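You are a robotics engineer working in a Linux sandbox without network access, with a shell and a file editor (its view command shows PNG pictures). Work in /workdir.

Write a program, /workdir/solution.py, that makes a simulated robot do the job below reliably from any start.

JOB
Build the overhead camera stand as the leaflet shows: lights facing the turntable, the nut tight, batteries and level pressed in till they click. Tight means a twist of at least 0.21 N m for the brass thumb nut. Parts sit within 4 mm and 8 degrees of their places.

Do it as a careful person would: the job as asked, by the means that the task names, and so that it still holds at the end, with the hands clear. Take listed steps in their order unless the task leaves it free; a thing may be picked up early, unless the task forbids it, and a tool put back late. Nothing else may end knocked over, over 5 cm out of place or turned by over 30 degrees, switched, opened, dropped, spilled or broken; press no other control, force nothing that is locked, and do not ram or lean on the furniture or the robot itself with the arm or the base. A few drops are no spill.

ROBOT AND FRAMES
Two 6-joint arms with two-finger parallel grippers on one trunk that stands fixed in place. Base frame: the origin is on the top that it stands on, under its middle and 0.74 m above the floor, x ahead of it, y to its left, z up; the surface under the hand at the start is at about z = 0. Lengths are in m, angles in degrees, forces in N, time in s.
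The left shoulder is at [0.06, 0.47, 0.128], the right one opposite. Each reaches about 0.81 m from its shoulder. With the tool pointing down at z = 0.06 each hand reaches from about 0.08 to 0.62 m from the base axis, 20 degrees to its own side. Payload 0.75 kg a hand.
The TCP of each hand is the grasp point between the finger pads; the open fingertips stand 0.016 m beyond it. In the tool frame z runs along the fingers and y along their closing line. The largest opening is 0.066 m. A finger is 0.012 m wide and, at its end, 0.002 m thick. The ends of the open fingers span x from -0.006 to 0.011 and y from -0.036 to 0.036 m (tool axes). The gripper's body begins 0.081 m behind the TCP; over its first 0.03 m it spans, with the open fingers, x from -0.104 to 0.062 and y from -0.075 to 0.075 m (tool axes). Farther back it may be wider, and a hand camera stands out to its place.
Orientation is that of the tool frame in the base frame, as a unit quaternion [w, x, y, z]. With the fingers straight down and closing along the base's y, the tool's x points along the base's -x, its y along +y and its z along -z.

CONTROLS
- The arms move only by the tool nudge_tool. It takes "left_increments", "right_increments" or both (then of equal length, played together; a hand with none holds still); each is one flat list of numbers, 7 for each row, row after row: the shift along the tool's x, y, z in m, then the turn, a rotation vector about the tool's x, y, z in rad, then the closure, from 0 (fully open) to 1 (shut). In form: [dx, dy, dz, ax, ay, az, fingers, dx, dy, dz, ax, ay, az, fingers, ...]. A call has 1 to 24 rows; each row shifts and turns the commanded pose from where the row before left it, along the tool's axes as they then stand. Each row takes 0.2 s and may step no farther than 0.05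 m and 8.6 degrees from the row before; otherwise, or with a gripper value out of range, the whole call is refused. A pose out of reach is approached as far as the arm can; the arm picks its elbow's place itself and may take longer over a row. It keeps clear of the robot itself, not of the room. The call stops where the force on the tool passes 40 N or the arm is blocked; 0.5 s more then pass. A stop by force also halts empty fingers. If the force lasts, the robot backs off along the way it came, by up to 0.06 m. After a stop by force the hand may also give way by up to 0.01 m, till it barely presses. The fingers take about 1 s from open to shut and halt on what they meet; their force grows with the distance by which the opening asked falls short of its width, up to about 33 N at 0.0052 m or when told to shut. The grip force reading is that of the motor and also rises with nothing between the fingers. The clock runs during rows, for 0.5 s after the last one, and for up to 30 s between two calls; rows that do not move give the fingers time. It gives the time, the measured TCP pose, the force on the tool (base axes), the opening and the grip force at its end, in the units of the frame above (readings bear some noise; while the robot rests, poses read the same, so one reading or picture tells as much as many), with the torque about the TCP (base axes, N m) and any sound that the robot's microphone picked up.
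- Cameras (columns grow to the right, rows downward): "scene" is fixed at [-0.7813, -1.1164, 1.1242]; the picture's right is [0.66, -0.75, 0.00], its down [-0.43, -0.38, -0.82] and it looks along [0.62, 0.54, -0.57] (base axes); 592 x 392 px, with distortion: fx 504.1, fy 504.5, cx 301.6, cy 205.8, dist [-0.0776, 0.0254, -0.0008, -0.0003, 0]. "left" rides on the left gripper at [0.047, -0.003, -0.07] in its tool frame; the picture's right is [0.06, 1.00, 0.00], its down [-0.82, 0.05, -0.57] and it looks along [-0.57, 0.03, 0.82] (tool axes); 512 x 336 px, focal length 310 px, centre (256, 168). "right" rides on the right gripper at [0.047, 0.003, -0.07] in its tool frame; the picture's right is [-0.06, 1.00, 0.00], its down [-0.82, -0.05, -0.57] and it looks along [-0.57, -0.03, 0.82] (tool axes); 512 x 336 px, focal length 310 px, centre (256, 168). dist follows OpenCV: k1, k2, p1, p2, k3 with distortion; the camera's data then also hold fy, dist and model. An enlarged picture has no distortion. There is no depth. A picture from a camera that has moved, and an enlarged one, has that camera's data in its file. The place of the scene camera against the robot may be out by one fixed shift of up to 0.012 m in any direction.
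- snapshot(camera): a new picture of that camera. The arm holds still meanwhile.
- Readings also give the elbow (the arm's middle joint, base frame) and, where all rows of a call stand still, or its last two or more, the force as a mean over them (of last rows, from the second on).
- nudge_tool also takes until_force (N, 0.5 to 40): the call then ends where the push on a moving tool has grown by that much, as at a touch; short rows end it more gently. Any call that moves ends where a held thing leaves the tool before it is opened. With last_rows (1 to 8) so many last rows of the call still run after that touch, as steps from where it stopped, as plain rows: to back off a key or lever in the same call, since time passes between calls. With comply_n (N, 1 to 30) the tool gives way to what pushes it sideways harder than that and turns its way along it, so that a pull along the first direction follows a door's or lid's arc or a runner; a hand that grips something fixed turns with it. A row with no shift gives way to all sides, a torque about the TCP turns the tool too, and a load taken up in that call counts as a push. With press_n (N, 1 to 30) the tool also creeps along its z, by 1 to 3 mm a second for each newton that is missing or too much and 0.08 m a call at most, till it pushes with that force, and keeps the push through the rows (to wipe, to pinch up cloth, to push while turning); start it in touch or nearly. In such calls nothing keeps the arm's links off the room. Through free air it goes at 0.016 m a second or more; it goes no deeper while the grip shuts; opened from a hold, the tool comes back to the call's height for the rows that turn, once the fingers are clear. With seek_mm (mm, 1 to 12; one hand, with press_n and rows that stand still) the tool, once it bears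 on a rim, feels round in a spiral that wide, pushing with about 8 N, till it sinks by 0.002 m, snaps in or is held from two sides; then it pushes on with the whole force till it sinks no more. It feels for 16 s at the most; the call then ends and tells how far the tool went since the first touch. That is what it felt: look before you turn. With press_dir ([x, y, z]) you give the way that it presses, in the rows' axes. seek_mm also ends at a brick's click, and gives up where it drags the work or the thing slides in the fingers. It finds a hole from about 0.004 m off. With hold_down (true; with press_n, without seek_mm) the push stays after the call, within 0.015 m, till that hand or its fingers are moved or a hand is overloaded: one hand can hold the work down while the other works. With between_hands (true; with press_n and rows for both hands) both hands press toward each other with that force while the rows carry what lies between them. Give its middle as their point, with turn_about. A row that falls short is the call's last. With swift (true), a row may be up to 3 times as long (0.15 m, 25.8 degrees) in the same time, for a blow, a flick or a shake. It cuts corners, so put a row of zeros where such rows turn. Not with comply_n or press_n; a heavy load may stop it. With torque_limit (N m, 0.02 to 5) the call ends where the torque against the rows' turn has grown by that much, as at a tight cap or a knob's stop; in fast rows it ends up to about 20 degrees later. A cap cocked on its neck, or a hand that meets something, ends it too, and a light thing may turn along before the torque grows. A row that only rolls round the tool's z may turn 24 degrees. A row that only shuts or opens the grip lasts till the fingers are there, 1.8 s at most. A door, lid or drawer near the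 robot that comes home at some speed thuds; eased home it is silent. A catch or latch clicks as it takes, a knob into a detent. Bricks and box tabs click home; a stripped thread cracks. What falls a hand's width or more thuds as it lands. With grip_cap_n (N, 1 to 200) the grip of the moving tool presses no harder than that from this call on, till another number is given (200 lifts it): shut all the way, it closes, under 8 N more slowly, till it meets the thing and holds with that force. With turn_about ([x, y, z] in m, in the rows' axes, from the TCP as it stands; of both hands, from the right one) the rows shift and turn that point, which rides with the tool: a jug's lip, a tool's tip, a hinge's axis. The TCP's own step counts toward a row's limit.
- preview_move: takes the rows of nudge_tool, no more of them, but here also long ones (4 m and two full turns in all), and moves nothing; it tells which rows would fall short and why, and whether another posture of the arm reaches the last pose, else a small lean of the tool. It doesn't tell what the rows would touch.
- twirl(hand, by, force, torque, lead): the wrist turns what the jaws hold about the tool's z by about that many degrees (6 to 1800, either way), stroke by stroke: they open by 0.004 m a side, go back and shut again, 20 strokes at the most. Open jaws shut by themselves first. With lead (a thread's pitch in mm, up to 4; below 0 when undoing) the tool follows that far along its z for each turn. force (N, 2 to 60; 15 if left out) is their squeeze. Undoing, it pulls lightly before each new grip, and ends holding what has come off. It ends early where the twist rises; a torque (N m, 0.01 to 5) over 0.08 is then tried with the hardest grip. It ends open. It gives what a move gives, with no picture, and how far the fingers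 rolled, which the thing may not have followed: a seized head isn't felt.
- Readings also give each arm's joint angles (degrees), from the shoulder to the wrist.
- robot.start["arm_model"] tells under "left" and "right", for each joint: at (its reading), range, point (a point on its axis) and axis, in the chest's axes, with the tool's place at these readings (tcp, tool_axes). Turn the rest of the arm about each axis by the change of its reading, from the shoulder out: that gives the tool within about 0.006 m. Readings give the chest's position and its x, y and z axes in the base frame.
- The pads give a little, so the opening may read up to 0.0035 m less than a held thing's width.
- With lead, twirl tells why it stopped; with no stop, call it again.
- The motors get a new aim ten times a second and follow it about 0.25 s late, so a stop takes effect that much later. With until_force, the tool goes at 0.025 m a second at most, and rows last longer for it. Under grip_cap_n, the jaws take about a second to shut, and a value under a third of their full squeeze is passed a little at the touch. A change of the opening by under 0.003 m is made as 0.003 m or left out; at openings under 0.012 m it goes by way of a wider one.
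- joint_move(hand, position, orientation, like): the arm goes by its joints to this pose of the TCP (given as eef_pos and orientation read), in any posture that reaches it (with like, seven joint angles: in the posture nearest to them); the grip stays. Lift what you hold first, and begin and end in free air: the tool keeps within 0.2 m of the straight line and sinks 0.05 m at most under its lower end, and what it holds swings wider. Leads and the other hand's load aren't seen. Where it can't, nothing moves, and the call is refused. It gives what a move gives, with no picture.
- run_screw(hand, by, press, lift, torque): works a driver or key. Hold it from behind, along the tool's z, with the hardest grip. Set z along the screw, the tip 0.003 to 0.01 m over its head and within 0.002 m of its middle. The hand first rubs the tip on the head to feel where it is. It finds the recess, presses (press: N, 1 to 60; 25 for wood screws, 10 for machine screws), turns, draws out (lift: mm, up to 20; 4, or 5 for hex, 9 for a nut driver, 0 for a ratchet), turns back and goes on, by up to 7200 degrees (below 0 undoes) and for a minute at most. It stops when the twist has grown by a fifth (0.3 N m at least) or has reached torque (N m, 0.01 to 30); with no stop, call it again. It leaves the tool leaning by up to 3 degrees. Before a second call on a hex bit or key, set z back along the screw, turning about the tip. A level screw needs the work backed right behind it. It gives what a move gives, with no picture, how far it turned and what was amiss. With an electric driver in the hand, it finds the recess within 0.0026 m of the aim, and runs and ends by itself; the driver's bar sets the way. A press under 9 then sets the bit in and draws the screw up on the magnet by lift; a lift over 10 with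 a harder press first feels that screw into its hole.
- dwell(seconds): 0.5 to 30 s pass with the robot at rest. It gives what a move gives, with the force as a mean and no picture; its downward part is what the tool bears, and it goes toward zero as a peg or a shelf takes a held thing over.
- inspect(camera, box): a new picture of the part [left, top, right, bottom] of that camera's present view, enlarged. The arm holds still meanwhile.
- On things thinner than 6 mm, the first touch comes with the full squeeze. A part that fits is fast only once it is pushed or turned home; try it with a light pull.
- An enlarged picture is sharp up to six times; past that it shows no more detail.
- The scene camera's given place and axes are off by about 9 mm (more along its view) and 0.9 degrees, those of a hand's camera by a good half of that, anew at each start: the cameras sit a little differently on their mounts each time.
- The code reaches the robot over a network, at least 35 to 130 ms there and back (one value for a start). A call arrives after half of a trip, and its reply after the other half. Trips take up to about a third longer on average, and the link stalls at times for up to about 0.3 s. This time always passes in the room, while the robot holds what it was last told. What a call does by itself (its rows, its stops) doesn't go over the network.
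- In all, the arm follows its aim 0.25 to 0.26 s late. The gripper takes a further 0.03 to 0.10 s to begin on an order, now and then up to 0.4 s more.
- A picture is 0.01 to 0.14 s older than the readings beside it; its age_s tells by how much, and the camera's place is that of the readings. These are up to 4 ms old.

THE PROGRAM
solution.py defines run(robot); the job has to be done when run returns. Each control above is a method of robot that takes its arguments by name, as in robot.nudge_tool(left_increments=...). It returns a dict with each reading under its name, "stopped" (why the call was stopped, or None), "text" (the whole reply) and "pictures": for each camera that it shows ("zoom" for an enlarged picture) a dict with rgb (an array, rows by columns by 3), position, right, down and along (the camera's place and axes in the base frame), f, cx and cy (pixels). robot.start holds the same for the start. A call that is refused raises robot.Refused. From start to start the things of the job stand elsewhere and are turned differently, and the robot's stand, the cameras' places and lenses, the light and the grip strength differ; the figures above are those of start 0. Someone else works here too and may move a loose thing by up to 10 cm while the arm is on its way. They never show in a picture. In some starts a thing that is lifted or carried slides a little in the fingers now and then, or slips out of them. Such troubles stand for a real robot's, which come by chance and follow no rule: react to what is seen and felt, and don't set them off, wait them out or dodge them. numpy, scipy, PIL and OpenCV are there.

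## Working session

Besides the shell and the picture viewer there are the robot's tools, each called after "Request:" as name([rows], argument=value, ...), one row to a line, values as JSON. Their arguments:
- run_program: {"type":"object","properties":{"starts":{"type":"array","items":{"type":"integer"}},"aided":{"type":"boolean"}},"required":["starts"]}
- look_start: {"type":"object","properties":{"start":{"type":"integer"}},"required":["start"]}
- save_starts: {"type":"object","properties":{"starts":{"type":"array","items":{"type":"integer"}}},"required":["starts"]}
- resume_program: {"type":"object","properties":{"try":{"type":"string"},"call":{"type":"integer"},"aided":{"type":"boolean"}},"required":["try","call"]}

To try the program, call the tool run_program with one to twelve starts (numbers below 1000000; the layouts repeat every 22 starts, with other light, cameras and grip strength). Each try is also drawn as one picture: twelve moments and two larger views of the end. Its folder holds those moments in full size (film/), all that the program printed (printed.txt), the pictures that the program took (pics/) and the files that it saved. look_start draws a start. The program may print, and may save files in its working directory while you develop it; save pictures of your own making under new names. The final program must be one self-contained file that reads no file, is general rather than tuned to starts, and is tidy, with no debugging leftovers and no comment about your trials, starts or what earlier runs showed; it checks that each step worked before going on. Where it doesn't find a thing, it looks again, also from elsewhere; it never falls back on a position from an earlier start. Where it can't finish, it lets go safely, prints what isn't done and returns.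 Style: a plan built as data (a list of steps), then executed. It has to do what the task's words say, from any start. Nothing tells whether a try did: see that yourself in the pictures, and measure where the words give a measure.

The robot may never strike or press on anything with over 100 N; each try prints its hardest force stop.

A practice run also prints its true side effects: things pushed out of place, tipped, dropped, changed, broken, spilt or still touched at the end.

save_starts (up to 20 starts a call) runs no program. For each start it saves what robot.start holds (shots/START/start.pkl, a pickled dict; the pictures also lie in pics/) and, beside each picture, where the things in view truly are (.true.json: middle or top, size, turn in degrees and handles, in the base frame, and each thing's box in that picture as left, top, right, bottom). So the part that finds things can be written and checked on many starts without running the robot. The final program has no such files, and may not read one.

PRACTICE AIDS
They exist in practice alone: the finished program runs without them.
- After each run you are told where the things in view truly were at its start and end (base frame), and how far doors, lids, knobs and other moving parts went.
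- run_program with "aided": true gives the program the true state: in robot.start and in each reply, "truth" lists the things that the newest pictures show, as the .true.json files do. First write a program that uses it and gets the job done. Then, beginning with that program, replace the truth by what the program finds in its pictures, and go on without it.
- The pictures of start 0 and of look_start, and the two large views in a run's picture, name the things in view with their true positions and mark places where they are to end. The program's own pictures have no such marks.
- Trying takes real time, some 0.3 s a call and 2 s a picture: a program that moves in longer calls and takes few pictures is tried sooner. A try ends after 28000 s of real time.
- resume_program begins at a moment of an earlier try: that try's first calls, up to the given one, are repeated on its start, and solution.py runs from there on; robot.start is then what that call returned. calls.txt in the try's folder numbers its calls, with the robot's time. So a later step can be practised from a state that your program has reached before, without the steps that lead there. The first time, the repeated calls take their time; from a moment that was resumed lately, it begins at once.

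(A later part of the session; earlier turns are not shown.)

View /workdir/pics/m1.png

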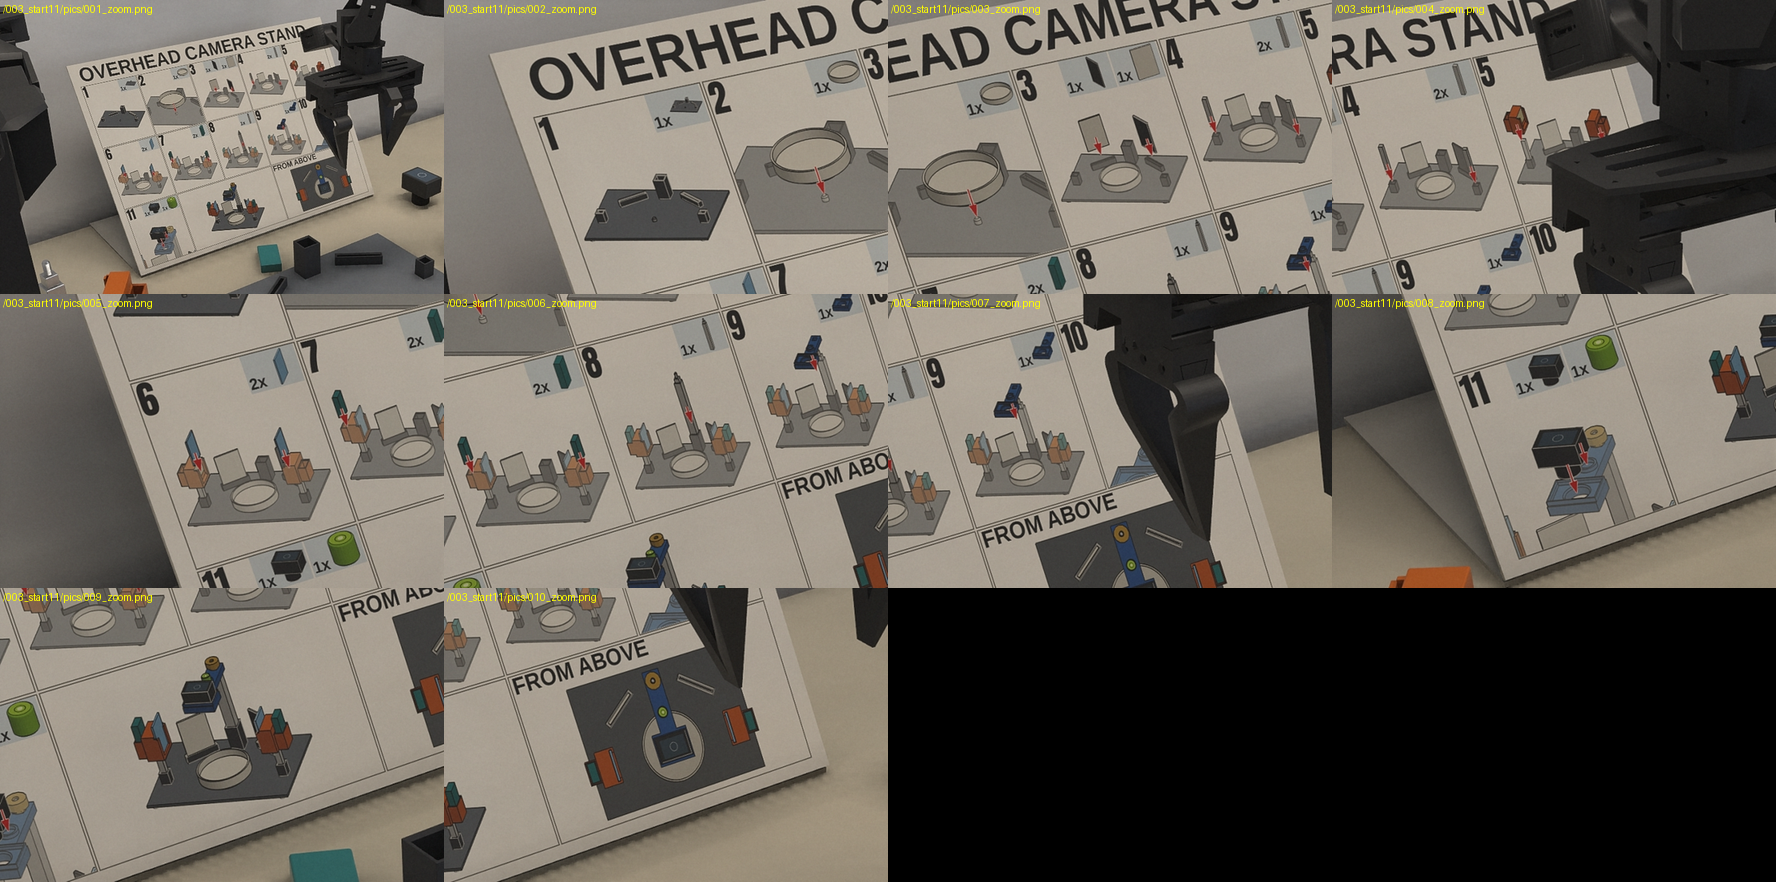

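```bash
cd /workdir; ls -la . src tools runs | head -100; wc -l src/* tools/*
```

```text
.:
total 44
drwxr-xr-x  8 agent agent 4096 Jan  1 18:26 .
drwxr-xr-x 22 root  root  4096 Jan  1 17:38 ..
drwxr-xr-x  2 agent agent 4096 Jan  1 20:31 pics
drwxr-xr-x 24 agent agent 4096 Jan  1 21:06 runs
drwxr-xr-x 22 agent agent 4096 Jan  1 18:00 shots
-rw-r--r--  1 agent agent 1777 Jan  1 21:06 solution.py
drwxr-xr-x  2 agent agent 4096 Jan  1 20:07 src
drwxr-xr-x  3 agent agent 4096 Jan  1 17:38 start0
drwxr-xr-x  3 agent agent 4096 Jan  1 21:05 tools

runs:
total 96
drwxr-xr-x 24 agent agent 4096 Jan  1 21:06 .
drwxr-xr-x  8 agent agent 4096 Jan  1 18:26 ..
drwxr-xr-x  3 agent agent 4096 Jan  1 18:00 002_start1
drwxr-xr-x  4 agent agent 4096 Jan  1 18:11 003_start11
drwxr-xr-x  4 agent agent 4096 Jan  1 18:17 004_start4
drwxr-xr-x  4 agent agent 4096 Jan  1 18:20 005_start4
drwxr-xr-x  4 agent agent 4096 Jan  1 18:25 006_start11
drwxr-xr-x  4 agent agent 4096 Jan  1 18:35 007_start11
drwxr-xr-x  4 agent agent 4096 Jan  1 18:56 008_start0
drwxr-xr-x  4 agent agent 4096 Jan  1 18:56 008_start16
drwxr-xr-x  4 agent agent 4096 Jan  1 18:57 008_start3
drwxr-xr-x  4 agent agent 4096 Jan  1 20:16 009_start11
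drwxr-xr-x  4 agent agent 4096 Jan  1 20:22 010_start11
drwxr-xr-x  4 agent agent 4096 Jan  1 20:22 010_start4
drwxr-xr-x  4 agent agent 4096 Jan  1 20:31 011_start11
drwxr-xr-x  4 agent agent 4096 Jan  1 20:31 011_start4
drwxr-xr-x  4 agent agent 4096 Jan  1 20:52 012_start0
drwxr-xr-x  4 agent agent 4096 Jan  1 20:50 012_start11
drwxr-xr-x  4 agent agent 4096 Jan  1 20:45 012_start4
drwxr-xr-x  4 agent agent 4096 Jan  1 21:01 013_start0
drwxr-xr-x  4 agent agent 4096 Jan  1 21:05 013_start3
drwxr-xr-x  4 agent agent 4096 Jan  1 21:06 014_start1
drwxr-xr-x  4 agent agent 4096 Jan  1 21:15 014_start2
drwxr-xr-x  4 agent agent 4096 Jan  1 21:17 014_start3

src:
total 112
drwxr-xr-x 2 agent agent  4096 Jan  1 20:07 .
drwxr-xr-x 8 agent agent  4096 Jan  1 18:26 ..
-rw-r--r-- 1 agent agent  2766 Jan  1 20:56 a_geometry.py
-rw-r--r-- 1 agent agent  2683 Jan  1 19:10 b_kinematics.py
-rw-r--r-- 1 agent agent 12574 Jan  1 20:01 c_shapes.py
-rw-r--r-- 1 agent agent  6752 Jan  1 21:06 d_parts.py
-rw-r--r-- 1 agent agent 13912 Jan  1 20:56 e_vision.py
-rw-r--r-- 1 agent agent  6987 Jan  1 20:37 f_arm.py
-rw-r--r-- 1 agent agent 10941 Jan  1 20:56 g_cell.py
-rw-r--r-- 1 agent agent 10139 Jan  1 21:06 h_route.py
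-rw-r--r-- 1 agent agent  4278 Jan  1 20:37 i_calibration.py
-rw-r--r-- 1 agent agent  8557 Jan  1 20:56 j_skills.py
-rw-r--r-- 1 agent agent  1319 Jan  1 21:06 k_plan.py

tools:
total 52
drwxr-xr-x 3 agent agent 4096 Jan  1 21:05 .
drwxr-xr-x 8 agent agent 4096 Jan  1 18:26 ..
drwxr-xr-x 2 agent agent 4096 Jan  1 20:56 __pycache__
-rw-r--r-- 1 agent agent 4113 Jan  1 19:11 ba.py
-rw-r--r-- 1 agent agent 1498 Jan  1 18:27 core.py
-rw-r--r-- 1 agent agent 2587 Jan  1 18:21 dev0.py
-rw-r--r-- 1 agent agent 2867 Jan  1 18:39 dev1.py
-rw-r--r-- 1 agent agent 4634 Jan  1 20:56 harness.py
-rwxr-xr-x 1 agent agent  375 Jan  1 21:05 lg.sh
-rw-r--r-- 1 agent agent  794 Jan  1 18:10 montage.py
-rw-r--r-- 1 agent agent 2652 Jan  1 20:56 truthcell.py
     88 src/a_geometry.py
     50 src/b_kinematics.py
    256 src/c_shapes.py
    110 src/d_parts.py
    263 src/e_vision.py
    146 src/f_arm.py
    192 src/g_cell.py
    175 src/h_route.py
     74 src/i_calibration.py
    196 src/j_skills.py
     21 src/k_plan.py
      0 tools/__pycache__
     70 tools/ba.py
     30 tools/core.py
     45 tools/dev0.py
     42 tools/dev1.py
     74 tools/harness.py
      3 tools/lg.sh
     15 tools/montage.py
     49 tools/truthcell.py
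   1899 total
```

```bash
cd /workdir; cat src/a_geometry.py src/b_kinematics.py src/c_shapes.py
```

```text
from collections import namedtuple
from copy import copy
from functools import cached_property

import cv2
import numpy as np
from scipy.optimize import least_squares
from scipy.sparse.csgraph import dijkstra
from scipy.spatial import cKDTree
from scipy.spatial.transform import Rotation

# ---------------------------------------------------------------- rigid motions (mm, degrees)

DEG = np.pi / 180
UP = np.array([0.0, 0.0, 1.0])


def unit(v):
    return v / np.maximum(np.linalg.norm(v, axis=-1, keepdims=True), 1e-12)


def grid(*axes):
    """All combinations of the given values, one to a row."""
    return np.stack(np.meshgrid(*axes, indexing="ij"), -1).reshape(-1, len(axes)).astype(float)


def shift(x=0.0, y=0.0, z=0.0):
    pose = np.zeros(np.broadcast(x, y, z).shape + (4, 4)) + np.eye(4)
    pose[..., 0, 3], pose[..., 1, 3], pose[..., 2, 3] = x, y, z
    return pose


def turn(axis, degrees):
    """A turn about the axis 'x', 'y' or 'z'."""
    j, k = {"x": (1, 2), "y": (2, 0), "z": (0, 1)}[axis]
    angle = np.asarray(degrees) * DEG
    pose = np.zeros(angle.shape + (4, 4)) + np.eye(4)
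    pose[..., j, j] = pose[..., k, k] = np.cos(angle)
    pose[..., k, j], pose[..., j, k] = np.sin(angle), -np.sin(angle)
    return pose


def motion(step):
    """The pose for a shift step[:3] and a rotation vector step[3:]."""
    step = np.asarray(step, float)
    pose = shift(*step.T[:3])
    pose[..., :3, :3] = Rotation.from_rotvec(step[..., 3:], degrees=True).as_matrix()
    return pose


def step_of(pose):
    """The inverse of motion()."""
    return np.concatenate([pose[..., :3, 3], Rotation.from_matrix(pose[..., :3, :3]).as_rotvec(degrees=True)], -1)


def inverse(pose):
    back = np.zeros_like(pose) + np.eye(4)
    back[..., :3, :3] = np.swapaxes(pose[..., :3, :3], -1, -2)
    back[..., :3, 3:] = -back[..., :3, :3] @ pose[..., :3, 3:]
    return back


def carry(pose, points):
    offset = pose[..., None, :3, 3] if np.ndim(points) > 1 else pose[..., :3, 3]
    return points @ np.swapaxes(pose[..., :3, :3], -1, -2) + offset


def gap_between(a, b):
    """Distance and angle between poses."""
    cos = (np.sum(a[..., :3, :3] * b[..., :3, :3], (-2, -1)) - 1) / 2
    return np.linalg.norm((a - b)[..., :3, 3], axis=-1), np.arccos(np.clip(cos, -1, 1)) / DEG


def heading(pose):
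    return np.arctan2(pose[..., 1, 0], pose[..., 0, 0]) / DEG


def lean(pose):
    return np.arccos(np.clip(pose[..., 2, 2], -1, 1)) / DEG


def adjoint(pose):
    """Maps a small step in a frame's own axes to the same step in the outer frame."""
    rot, (x, y, z) = pose[:3, :3], pose[:3, 3]
    out = np.zeros((6, 6))
    out[:3, :3] = out[3:, 3:] = rot
    out[:3, 3:] = np.array([[0, -z, y], [z, 0, -x], [-y, x, 0]]) @ rot * DEG
    return out
# ---------------------------------------------------------------- arm kinematics

UPPER_ARM, ELBOW_OFFSET, FOREARM, HAND_LENGTH = 300.0, 60.0, 300.0, 200.0
LINKS = shift(x=[0, 0, ELBOW_OFFSET, 0, 0, 0], z=[0, 0, UPPER_ARM, FOREARM, 0, 0])
DOWN = turn("y", 180)


def pose_from_reading(reading, hand):
    w, x, y, z = reading[hand + "_orientation"]
    pose = shift(*np.array(reading[hand + "_eef_pos"]) * 1000)
    pose[:3, :3] = Rotation.from_quat([x, y, z, w]).as_matrix()
    return pose


class Kinematics:
    """Six joints: waist, shoulder, elbow, forearm roll, wrist pitch and wrist roll."""

    def __init__(self, start, hand):
        model = start["arm_model"][hand]
        self.shoulder = (np.array(start["chest position"]) + model["point"][1]) * 1000
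        self.sense = np.array([model["axis"][0][2], 1, 1] * 2)[[0, 1, 2, 3, 4, 0]]
        self.limits = np.array(model["range"])[[0, 1, 3, 4, 5, 6]]

    def chain(self, joints):
        """The frames after each joint, and last the tool's."""
        pose, frames = shift(*self.shoulder), []
        for link, axis, angle in zip(LINKS, "zyyzyz", np.moveaxis(joints * self.sense, -1, 0)):
            pose = pose @ link @ turn(axis, angle)
            frames.append(pose)
        return frames + [pose @ shift(z=HAND_LENGTH)]

    def forward(self, joints):
        return self.chain(joints)[-1]

    def solve(self, pose):
        """The joints for tool poses, with the elbow up and the wrist bent forward; stretched where out of reach."""
        x, y, z = np.moveaxis(pose[..., :3, 3] - HAND_LENGTH * pose[..., :3, 2] - self.shoulder, -1, 0)
        upper, crook = np.hypot(UPPER_ARM, ELBOW_OFFSET), np.arctan2(ELBOW_OFFSET, UPPER_ARM)
        bend = np.arccos(np.clip((x * x + y * y + z * z - upper ** 2 - FOREARM ** 2) / (2 * upper * FOREARM), -1, 1))
        rise = np.arctan2(np.hypot(x, y), z) - np.arctan2(FOREARM * np.sin(bend), upper + FOREARM * np.cos(bend))
        wrist = inverse(turn("z", np.arctan2(y, x) / DEG) @ turn("y", (rise + bend) / DEG)) @ pose
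        angles = [np.arctan2(y, x), rise - crook, bend + crook, np.arctan2(wrist[..., 1, 2], wrist[..., 0, 2]),
                  np.arccos(np.clip(wrist[..., 2, 2], -1, 1)), np.arctan2(wrist[..., 2, 1], -wrist[..., 2, 0])]
        return np.stack(angles, -1) / DEG * self.sense

    def leeway(self, joints):
        """Degrees left to the nearest joint stop, stretched elbow or straight wrist."""
        low = np.maximum(self.limits[:, 0], [-150, -180, 22, -110, 14, -180])
        high = np.minimum(self.limits[:, 1], [150, 180, 180, 110, 180, 180])
        return np.min(np.minimum(joints - low, high - joints) * [1, 1, 0.5, 1, 0.5, 1], -1)
# ---------------------------------------------------------------- solids and their edges

Edges = namedtuple("Edges", "point along face_a face_b fillet line length")


def join_edges(parts):
    lines = np.cumsum([0] + [e.line.max(initial=-1) + 1 for e in parts])
    parts = [e._replace(line=e.line + first) for e, first in zip(parts, lines)]
    return Edges(*(np.concatenate(field) for field in zip(*parts)))


def pick_edges(edges, keep):
    return Edges(*(field[keep] for field in edges))


def straight_edge(start, end, face_a, face_b, fillet, spacing):
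    length = np.linalg.norm(end - start)
    count = int(np.clip(round(length / spacing + 0.013), 3, 120))
    share = (np.arange(count)[:, None] + 0.5) / count
    ones = np.ones((count, 1))
    return Edges(start + share * (end - start), ones * unit(end - start), ones * face_a, ones * face_b,
                 np.full(count, float(fillet)), np.zeros(count, int), np.full(count, length / count))


class Solid:
    """A convex prism between two outlines, or an upright cylinder, less its holes."""

    def __init__(self, low, high, radius=0.0, holes=(), fillet=0.0):
        self.low, self.high = np.array(low, float), np.array(high, float)
        self.radius, self.holes, self.fillet = radius, holes, fillet
        if radius:
            self.normals = np.array([[0, 0, -1.0], [0, 0, 1.0]])
            self.offsets = np.array([-self.low[2], self.high[2]])
            return
        low, high = self.low, self.high
        ahead = np.roll(low, -1, 0) + np.roll(high, -1, 0) - low - high
        normals = np.vstack([np.cross(ahead, high - low), np.cross(low[1] - low[0], low[2] - low[1]),
                             np.cross(high[1] - high[0], high[2] - high[1])])
        anchors = np.vstack([low, low[:1], high[:1]])
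        outward = np.sign(np.sum(normals * (anchors - (low + high).mean(0) / 2), 1))
        self.normals = unit(normals) * outward[:, None]
        self.offsets = np.sum(self.normals * anchors, 1)

    def outside(self, points):
        """Roughly how far points lie outside, holes not counted; below zero inside."""
        depth = (points @ self.normals.T - self.offsets).max(-1)
        if self.radius:
            depth = np.maximum(depth, np.linalg.norm(points[..., :2] - self.low[:2], axis=-1) - self.radius)
        return depth

    def distance(self, points):
        depth = self.outside(points)
        for hole in self.holes:
            depth = np.maximum(depth, -hole.outside(points))
        return depth

    def span(self, starts, rays):
        """Where rays enter and leave, in ray lengths."""
        rate = rays @ self.normals.T
        rate[np.abs(rate) < 1e-9] = 1e-9
        cross = (self.offsets - starts @ self.normals.T) / rate
        enter, leave = np.where(rate < 0, cross, -9).max(1), np.where(rate > 0, cross, 9).min(1)
        if self.radius:
            off, flat = starts[:, :2] - self.low[:2], rays[:, :2]
            a, b = np.sum(flat * flat, 1) + 1e-9, np.sum(off * flat, 1)
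            square = b * b - a * (np.sum(off * off, 1) - self.radius ** 2)
            root = np.sqrt(np.maximum(square, 0))
            enter = np.maximum(enter, np.where(square > 0, (-b - root) / a, 9))
            leave = np.minimum(leave, (-b + root) / a)
        return enter, leave

    def blocks(self, starts, rays):
        enter, leave = self.span(starts, rays)
        enter, leave = np.maximum(enter, 0), np.minimum(leave, 1)
        blocked = leave > enter + 2e-4
        for hole in self.holes:
            first, last = hole.span(starts, rays)
            blocked &= (first > enter + 2e-4) | (last < leave - 2e-4)
        return blocked

    def edges(self, spacing):
        if self.radius:
            count = 8 * max(3, round(2 * np.pi * self.radius / spacing / 8))
            angle = 2 * np.pi * (np.arange(count) + 0.5) / count
            out = np.c_[np.cos(angle), np.sin(angle), np.zeros(count)]
            return [Edges(end + self.radius * out, np.cross([0, 0, 1], out), out, np.tile(cap, (count, 1)),
                          np.full(count, float(self.fillet)), np.arange(count) * 8 // count,
                          np.full(count, 2 * np.pi * self.radius / count))
                    for end, cap in zip((self.low, self.high), self.normals)]
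        found, sides = [], len(self.low)
        for i in range(sides):
            j = (i + 1) % sides
            for start, end, other in ((self.low[i], self.low[j], sides), (self.high[i], self.high[j], sides + 1),
                                      (self.low[j], self.high[j], j)):
                found.append(straight_edge(start, end, self.normals[i], self.normals[other], self.fillet, spacing))
        return found

    def hole_edges(self, spacing):
        """The rims and inner corners of the holes."""
        found = []
        for hole in self.holes:
            low, high = hole.low.copy(), hole.high.copy()
            low[..., 2] = np.maximum(low[..., 2], self.low[..., 2].min())
            high[..., 2] = np.minimum(high[..., 2], self.high[..., 2].max())
            found += Solid(low, high, hole.radius).edges(spacing)
        return found

    def flanks(self, eye, spacing):
        """A cylinder's two outline edges as seen from eye."""
        off = np.r_[eye[:2] - self.low[:2], 0]
        away = np.linalg.norm(off)
        if away < 1.05 * self.radius:
            return []
        cos = self.radius / away
        outs = [cos * off / away + side * np.sqrt(1 - cos ** 2) * np.cross([0, 0, 1], off / away) for side in (-1, 1)]
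        return [straight_edge(self.low + self.radius * out, self.high + self.radius * out, out, out, 0, spacing)
                for out in outs]


def prism(outline, z, at=(0, 0), yaw=0, **more):
    place = shift(*at) @ turn("z", yaw)
    return Solid(*(carry(place, np.c_[outline, np.full(len(outline), level)]) for level in z), **more)


def box(wide, deep, z, **more):
    return prism(np.array([[-1, -1], [1, -1], [1, 1], [-1, 1]]) * [wide / 2, deep / 2], z, **more)


def taper(low, high, **more):
    """A solid between two level rectangles, each given as (x from, x to, y from, y to, z)."""
    return Solid(*([[x0, y0, z], [x1, y0, z], [x1, y1, z], [x0, y1, z]] for x0, x1, y0, y1, z in (low, high)), **more)


def cylinder(diameter, z, at=(0, 0), **more):
    return Solid([*at, z[0]], [*at, z[1]], diameter / 2, **more)


def pocket(block, wide, deep, z, lead_in=0.0, **place):
    """Solids for block(z, holes) with an open-topped pocket whose mouth is chamfered by lead_in."""
    low, floor, top = z
    hole = box(wide, deep, (floor, top + 9), **place)
    if not lead_in:
        return [block((low, top), [hole])]
    throat = box(wide, deep, (top - lead_in, top), **place)
    mouth = box(wide + 2 * lead_in, deep + 2 * lead_in, (top - lead_in, top), **place)
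    return [block((low, top - lead_in), [hole]), block((top - lead_in, top), [Solid(throat.low, mouth.high)])]


def socket(wide, deep, wall, z, lead_in=0.0, **place):
    """A pocket with walls round it, from z[0] up to z[-1]."""
    def block(span, holes):
        return box(wide + 2 * wall, deep + 2 * wall, span, holes=holes, **place)
    return pocket(block, wide, deep, (z[0], z[-2], z[-1]), lead_in, **place)


def mark(solid):
    """The outline of a solid's top, as a line drawn on a flat face."""
    edges = join_edges(solid.edges(1.0)[1::3])
    return edges._replace(face_a=edges.face_b)


class Shape:
    """A union of solids, with the points of its true edges."""

    def __init__(self, *solids, spacing=1.0, marks=()):
        self.solids, self.spacing = solids, spacing
        self.candidates = join_edges([e for s in solids for e in s.edges(spacing) + s.hole_edges(spacing)])
        self.edges = self.true_edges(self.candidates)
        if marks:
            self.edges = join_edges([self.edges, *marks])
        self.low, self.high = self.candidates.point.min(0), self.candidates.point.max(0)
        self.middle, self.reach = (self.low + self.high) / 2, np.linalg.norm(self.high - self.low) / 2
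        self.corners = grid(*zip(self.low, self.high))

    def box_distance(self, points):
        x, y, z = np.moveaxis(np.maximum(self.low - points, points - self.high), -1, 0)
        most = np.maximum(np.maximum(x, y), z)
        return np.where(most < 0, most, np.sqrt(np.maximum(x, 0) ** 2 + np.maximum(y, 0) ** 2 + np.maximum(z, 0) ** 2))

    def distance(self, points):
        return np.min([s.distance(points) for s in self.solids], 0)

    def true_edges(self, edges):
        """Keeps the points where the union has a corner, and gives them that corner's outward faces."""
        angle = np.arange(24) * 15 * DEG
        first, second = edges.face_a, np.cross(edges.along, edges.face_a)

        def around(by):
            return first * np.cos(by)[..., None] + second * np.sin(by)[..., None]

        filled = np.array([self.distance(edges.point + 0.15 * around(a + 7.5 * DEG)) < 0 for a in angle]).T
        begins, ends = filled & ~np.roll(filled, 1, 1), ~filled & np.roll(filled, 1, 1)
        edges = edges._replace(face_a=around(angle[begins.argmax(1)] - 90 * DEG),
                               face_b=around(angle[ends.argmax(1)] + 90 * DEG),
                               fillet=np.where(filled.sum(1) < 8, edges.fillet, 0))
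        keep = (begins.sum(1) == 1) & (np.abs(filled.sum(1) - 12) > 1)
        keep[cKDTree(edges.point).query_pairs(0.02, output_type="ndarray")[:, 1]] = False
        return pick_edges(edges, keep)

    def facing(self, eye):
        """The edges that face eye, moved to where their rounding makes them appear, and which are outlines."""
        edges = join_edges([self.edges] + [e for s in self.solids if s.radius for e in s.flanks(eye, self.spacing)])
        ray = unit(eye - edges.point)
        sees_a, sees_b = np.sum(ray * edges.face_a, 1) > -1e-6, np.sum(ray * edges.face_b, 1) > -1e-6
        outline = (sees_a != sees_b) | (np.sum(edges.face_a * edges.face_b, 1) > 0.999)
        out = edges.face_a + edges.face_b
        across = unit(np.cross(ray, edges.along))
        across *= np.sign(np.sum(across * out, 1))[:, None]
        surface = np.where(outline[:, None], across, unit(out))
        shown = edges.point + edges.fillet[:, None] * (surface - out)
        return edges, shown, outline, sees_a | sees_b

    def blocks(self, starts, rays):
        blocked = np.zeros(len(starts), bool)
        share = np.clip(np.sum((self.middle - starts) * rays, 1) / np.sum(rays * rays, 1), 0, 1)
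        near = np.linalg.norm(starts + share[:, None] * rays - self.middle, axis=1) < self.reach
        if near.any():
            blocked[near] = np.any([s.blocks(starts[near], rays[near]) for s in self.solids], 0)
        return blocked


class Cloud:
    """Points that stand for a moving body; it reaches pad beyond them."""

    def __init__(self, points, pad):
        self.points, self.pad = points, pad
        self.middle = (points.min(0) + points.max(0)) / 2
        self.reach = np.linalg.norm(points - self.middle, axis=1).max() + pad


def skin(solid, spacing, pad):
    """A cloud over the faces of a four-sided solid."""
    corners = np.array([solid.low, solid.high])[:, [0, 1, 3, 2]].reshape(2, 2, 2, 3)
    lengths = [np.linalg.norm(np.diff(corners, axis=k), axis=-1).max() for k in range(3)]
    share = grid(*(np.linspace(0, 1, int(length / spacing) + 2) for length in lengths))
    share = share[np.any(share % 1 == 0, 1)]
    return Cloud(np.einsum("in,jn,kn,ijkc->nc", *([1 - s, s] for s in share.T), corners), pad)


def room_between(movers, obstacles, room):
    """Lowers room to the clearances between (cloud, poses) and (shape, pose or poses); below zero they collide."""
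    middles = np.stack([carry(poses, cloud.middle) for cloud, poses in movers], 1)
    reaches = np.array([cloud.reach for cloud, _ in movers])
    for shape, pose in obstacles:
        back = inverse(pose)
        beyond = shape.box_distance(carry(back, middles)) - reaches
        for k in np.flatnonzero(np.any(beyond < room[:, None], 0)):
            (cloud, poses), near = movers[k], (beyond[:, k] < room) & (room > -5)
            if near.any():
                points = carry((back[near] if back.ndim > 2 else back) @ poses[near], cloud.points)
                gaps = shape.box_distance(points)
                close = gaps < room[near, None] + cloud.pad
                if close.any():
                    gaps[close] = np.maximum(gaps[close], shape.distance(points[close]))
                    room[near] = np.minimum(room[near], gaps.min(1) - cloud.pad)
    return room
```

```bash
cd /workdir; cat src/d_parts.py src/k_plan.py
```

```text
# ---------------------------------------------------------------- the robot's links

PAD = np.array([3.6, 0.0, 11.0])
WIDEST = 66.0
FINGER_CUTS = [(-20, 20, 6, 24, -81), (-29, 29, 6, 24, -54), (-17.8, 17.9, 4.4, 21.2, -30),
               (-7.6, 12.1, 1.6, 9.3, -2), (-1.2, 8.5, -0.1, 1.9, 15.6)]


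def finger(side):
    cuts = [(x0, x1, side * y0, side * y1, z) for x0, x1, y0, y1, z in FINGER_CUTS]
    return Shape(*map(taper, cuts, cuts[1:]))


FINGERS = {side: finger(side) for side in (-1, 1)}
HAND = Shape(box(44, 150, (-105, -78)), box(56, 56, (-165, -105)), box(84, 48, (-140, -86), at=(-66, 0)),
             box(42, 30, (-105, -68), at=(42, 0)), box(60, 80, (-225, -165)), spacing=8)
LOWER_ARM = Shape(box(40, 40, (40, 170)), box(60, 80, (170, 325)), box(70, 90, (-40, 40)), spacing=8)
TOP_ARM = Shape(box(30, 30, (70, 270)), box(50, 80, (-40, 70)), box(100, 90, (270, 330), at=(35, 0)), spacing=8)
FOOT = Shape(cylinder(120, (0, 75)), cylinder(205, (0, 14)), box(110, 110, (0, 70), at=(-140, 0)), spacing=8)
MAST = Shape(cylinder(105, (0, 105)), taper((-20, 30, -22, 22, 90), (-180, -130, -22, 22, 560)),
             box(130, 130, (540, 760), at=(-120, 0)), spacing=8)
FINGER_CLOUDS = {side: list(map(skin, shape.solids, (14, 11, 7, 4), (5, 3, 1, 0))) for side, shape in FINGERS.items()}
HAND_CLOUDS = [skin(solid, 16, 7) for solid in HAND.solids]
LOWER_ARM_CLOUDS = [skin(solid, 24, 12) for solid in LOWER_ARM.solids]
TOP_ARM_CLOUDS = [skin(solid, 24, 12) for solid in TOP_ARM.solids[::2]]

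# ---------------------------------------------------------------- the parts, each upright as it is built in

ACROSS = {"x": turn("z", 90), "y": np.eye(4), "z": turn("x", 90)}


def grips(across, width, pads, cost=0.0, tilts=range(-180, 180, 15), short=0.0):
    """(tool pose, width, cost) for jaws that close along an axis at each of the pad points, or short of them."""
    return [(shift(*pad) @ ACROSS[across] @ DOWN @ turn("y", tilt) @ turn("z", flip) @ shift(*-PAD - short * UP),
             width, cost + 0.4 * rank) for rank, pad in enumerate(pads) for tilt in tilts for flip in (0, 180)]


class Kind:
    """A kind of thing. It looks the same after each of its twins; it may be set down in each of its rests."""

    def __init__(self, name, shape, folds=1, holds=(), rests=(np.eye(4),), either_end=False):
        self.name, self.shape = name, shape
        self.twins = turn("z", np.arange(folds) * 360 / folds)
        if either_end:
            self.twins = np.concatenate([self.twins, self.twins @ shift(z=shape.high[2]) @ turn("y", 180)])
        self.rests = [self.resting(rest) for rest in rests]
        points = shape.edges.point
        self.cloud = Cloud(points[np.unique(np.round(points / 8), axis=0, return_index=True)[1]], 3)
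        if holds:
            self.grips, self.widths, self.grip_costs = map(np.array, zip(*holds))

    def resting(self, rotation):
        """The pose in which it stands on the table's origin, so turned."""
        x, y, _ = carry(rotation, self.shape.middle)
        return shift(-x, -y, -carry(rotation, self.shape.edges.point)[:, 2].min()) @ rotation


def sheet_of(name, wide, high):
    pads = [(x * (wide / 2 - 9), 0, high - drop) for drop, across in ((8, (0, 1, -1)), (30, (1, -1))) for x in across]
    return Kind(name, Shape(box(wide, 4, (0, high), fillet=0.4)), 2,
                grips("y", 4, pads, tilts=range(-120, 121, 15)), rests=())


LYING = turn("x", 90)
PIN = (0, -27.5)
BASE = Kind("stand base", Shape(
    box(299.4, 204.4, (3, 11), fillet=0.3), cylinder(10, (11, 17), at=PIN),
    *socket(20.65, 20.65, 2.95, (11, 61), 1.5, at=(0, 77.5)),
    *(solid for side in (-1, 1) for solid in socket(12.75, 12.75, 2.85, (11, 36), 1.5, at=(side * 125, -27.5))
      + socket(61.9, 5.1, 2.95, (11, 25), 1.5, at=(side * 72, 52.5), yaw=-side * 35)),
    spacing=1.5, marks=[mark(cylinder(6, (17, 19), at=PIN))]), rests=())
TURNTABLE = Kind("turntable", Shape(
    cylinder(110, (10, 28), holes=[cylinder(103.6, (13, 40))], fillet=0.3), cylinder(30, (0, 10)), spacing=1.5),
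    24, grips("y", 3.2, [(0, 53.4, 20)], tilts=(-30, -15, 0, 15, 30)))
WHITE_CARD = sheet_of("white bounce card", 60, 85)
BLACK_CARD = sheet_of("black bounce card", 60, 85)
DIFFUSER = sheet_of("daylight diffuser", 48, 64)
POST = Kind("light post", Shape(box(12, 12, (0, 80), fillet=0.7)), 4,
            grips("y", 12, [(0, 0, z) for z in (62, 42, 22)], short=2.5), rests=[LYING])
LIGHT = Kind("panel light", Shape(
    box(56, 26, (0, 50), fillet=0.6), *socket(31.3, 15.05, 2.9, (0, 5, 36), 1.5, at=(0, -23.5)),
    box(56.4, 8.4, (0, 5.2), at=(0, 17.2)),
    *(solid for side in (-1, 1) for solid in (box(2.4, 3.8, (5.2, 40), at=(side * 27, 16.9)),
                                              box(7.9, 2.6, (5.2, 40), at=(side * 24.25, 20.1))))),
    1, grips("x", 56, [(0, -1, 28)]) + grips("z", 50, [(0, 0, 25)], 1))
BATTERY = Kind("light battery", Shape(box(30, 14, (0, 56), fillet=1)), 2,
               grips("x", 30, [(0, 0, 43)], short=2.5), rests=[np.eye(4), LYING], either_end=True)
COLUMN = Kind("camera column", Shape(
    box(20, 20, (0, 161.5), fillet=0.8), box(14.2, 14.2, (161.5, 172.6), fillet=0.5),
    cylinder(7.8, (172.6, 187), fillet=0.8)), 4, grips("y", 20, [(0, 0, z) for z in (142, 110, 80)]), rests=[LYING])
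BRACKET = Kind("camera arm", Shape(
    box(30, 96, (0, 12), at=(0, 32), holes=[box(14.75, 14.75, (-1, 30))]),
    cylinder(25, (12, 17), at=(0, 50), holes=[cylinder(18.95, (0, 30), at=(0, 50))]),
    *(box(64, 50, z, at=(0, 105), holes=[cylinder(bore, (-1, 30), at=(0, 105))])
      for z, bore in (((0, 10.5), 31.6), ((10.5, 12), 35.2))),
    *socket(57.6, 39.5, 2.85, (12, 18), 1.5, at=(0, 105))), 1, grips("x", 30, [(0, 64, 6), (0, 32, 6)], short=2))
NUT = Kind("brass thumb nut", Shape(
    prism(14 * turn("z", np.arange(15, 360, 30))[:, :2, 0], (4, 16), holes=[cylinder(8.5, (-1, 20))]),
    cylinder(16, (0, 4)), spacing=0.7), 12, grips("y", 27, [(0, 0, 10.5)]))
CAMERA = Kind("small camera", Shape(
    box(56, 38, (22, 50), fillet=2), cylinder(28.7, (0, 22)),
    marks=[mark(cylinder(12.6, (49, 50))), mark(box(44.9, 29.3, (49, 50)))]), 2,
    grips("y", 38, [(0, 0, 38)]) + grips("x", 56, [(0, 0, 38)], 0.6))
LEVEL = Kind("bubble level", Shape(
    cylinder(18, (0, 16), fillet=1), spacing=0.7, marks=[mark(cylinder(ring, (15, 16))) for ring in (8.15, 4.04)]),
    12, grips("y", 18, [(0, 0, 11.5)]))
BLOCK = Kind("post block", Shape(box(160, 60, (0, 30), holes=[
    box(hole, hole, (6, 40), at=(x, 0)) for x, hole in ((-55, 16.8), (0, 24.9), (55, 16.8))]), spacing=1.5), 2)
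RACK = Kind("card rack", Shape(box(80, 170, (0, 26), holes=[
    box(wide, 8, (6, 40), at=(0, y)) for y, wide in ((-66, 52.5), (-22, 52.5), (22, 63.8), (66, 63.8))]), spacing=1.5))
# ---------------------------------------------------------------- the plan

Step = namedtuple("Step", "title kind on seat mouth finish", defaults=[None])
PLAN = [
    Step("turntable", TURNTABLE, "base", shift(*PIN, 11), 8),
    Step("white card", WHITE_CARD, "base", shift(-72, 52.5, 11) @ turn("z", 35), 14),
    Step("black card", BLACK_CARD, "base", shift(72, 52.5, 11) @ turn("z", -35), 14),
    Step("left post", POST, "base", shift(-125, -27.5, 11), 25),
    Step("right post", POST, "base", shift(125, -27.5, 11), 25),
    Step("left light", LIGHT, "left post", shift(z=64) @ turn("z", -90), 16),
    Step("right light", LIGHT, "right post", shift(z=64) @ turn("z", 90), 16),
    Step("left diffuser", DIFFUSER, "left light", shift(0, 15.9, 5.2), 45),
    Step("right diffuser", DIFFUSER, "right light", shift(0, 15.9, 5.2), 45),
    Step("left battery", BATTERY, "left light", shift(0, -23.5, 5), 31, "click"),
    Step("right battery", BATTERY, "right light", shift(0, -23.5, 5), 31, "click"),
    Step("column", COLUMN, "base", shift(0, 77.5, 11), 50),
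    Step("arm", BRACKET, "column", shift(z=161.5) @ turn("z", 180), 26),
    Step("nut", NUT, "arm", shift(z=12), 14, "tighten"),
    Step("camera", CAMERA, "arm", shift(0, 105, -10), 28),
    Step("level", LEVEL, "arm", shift(0, 50, 12), 5, "click"),
]
```

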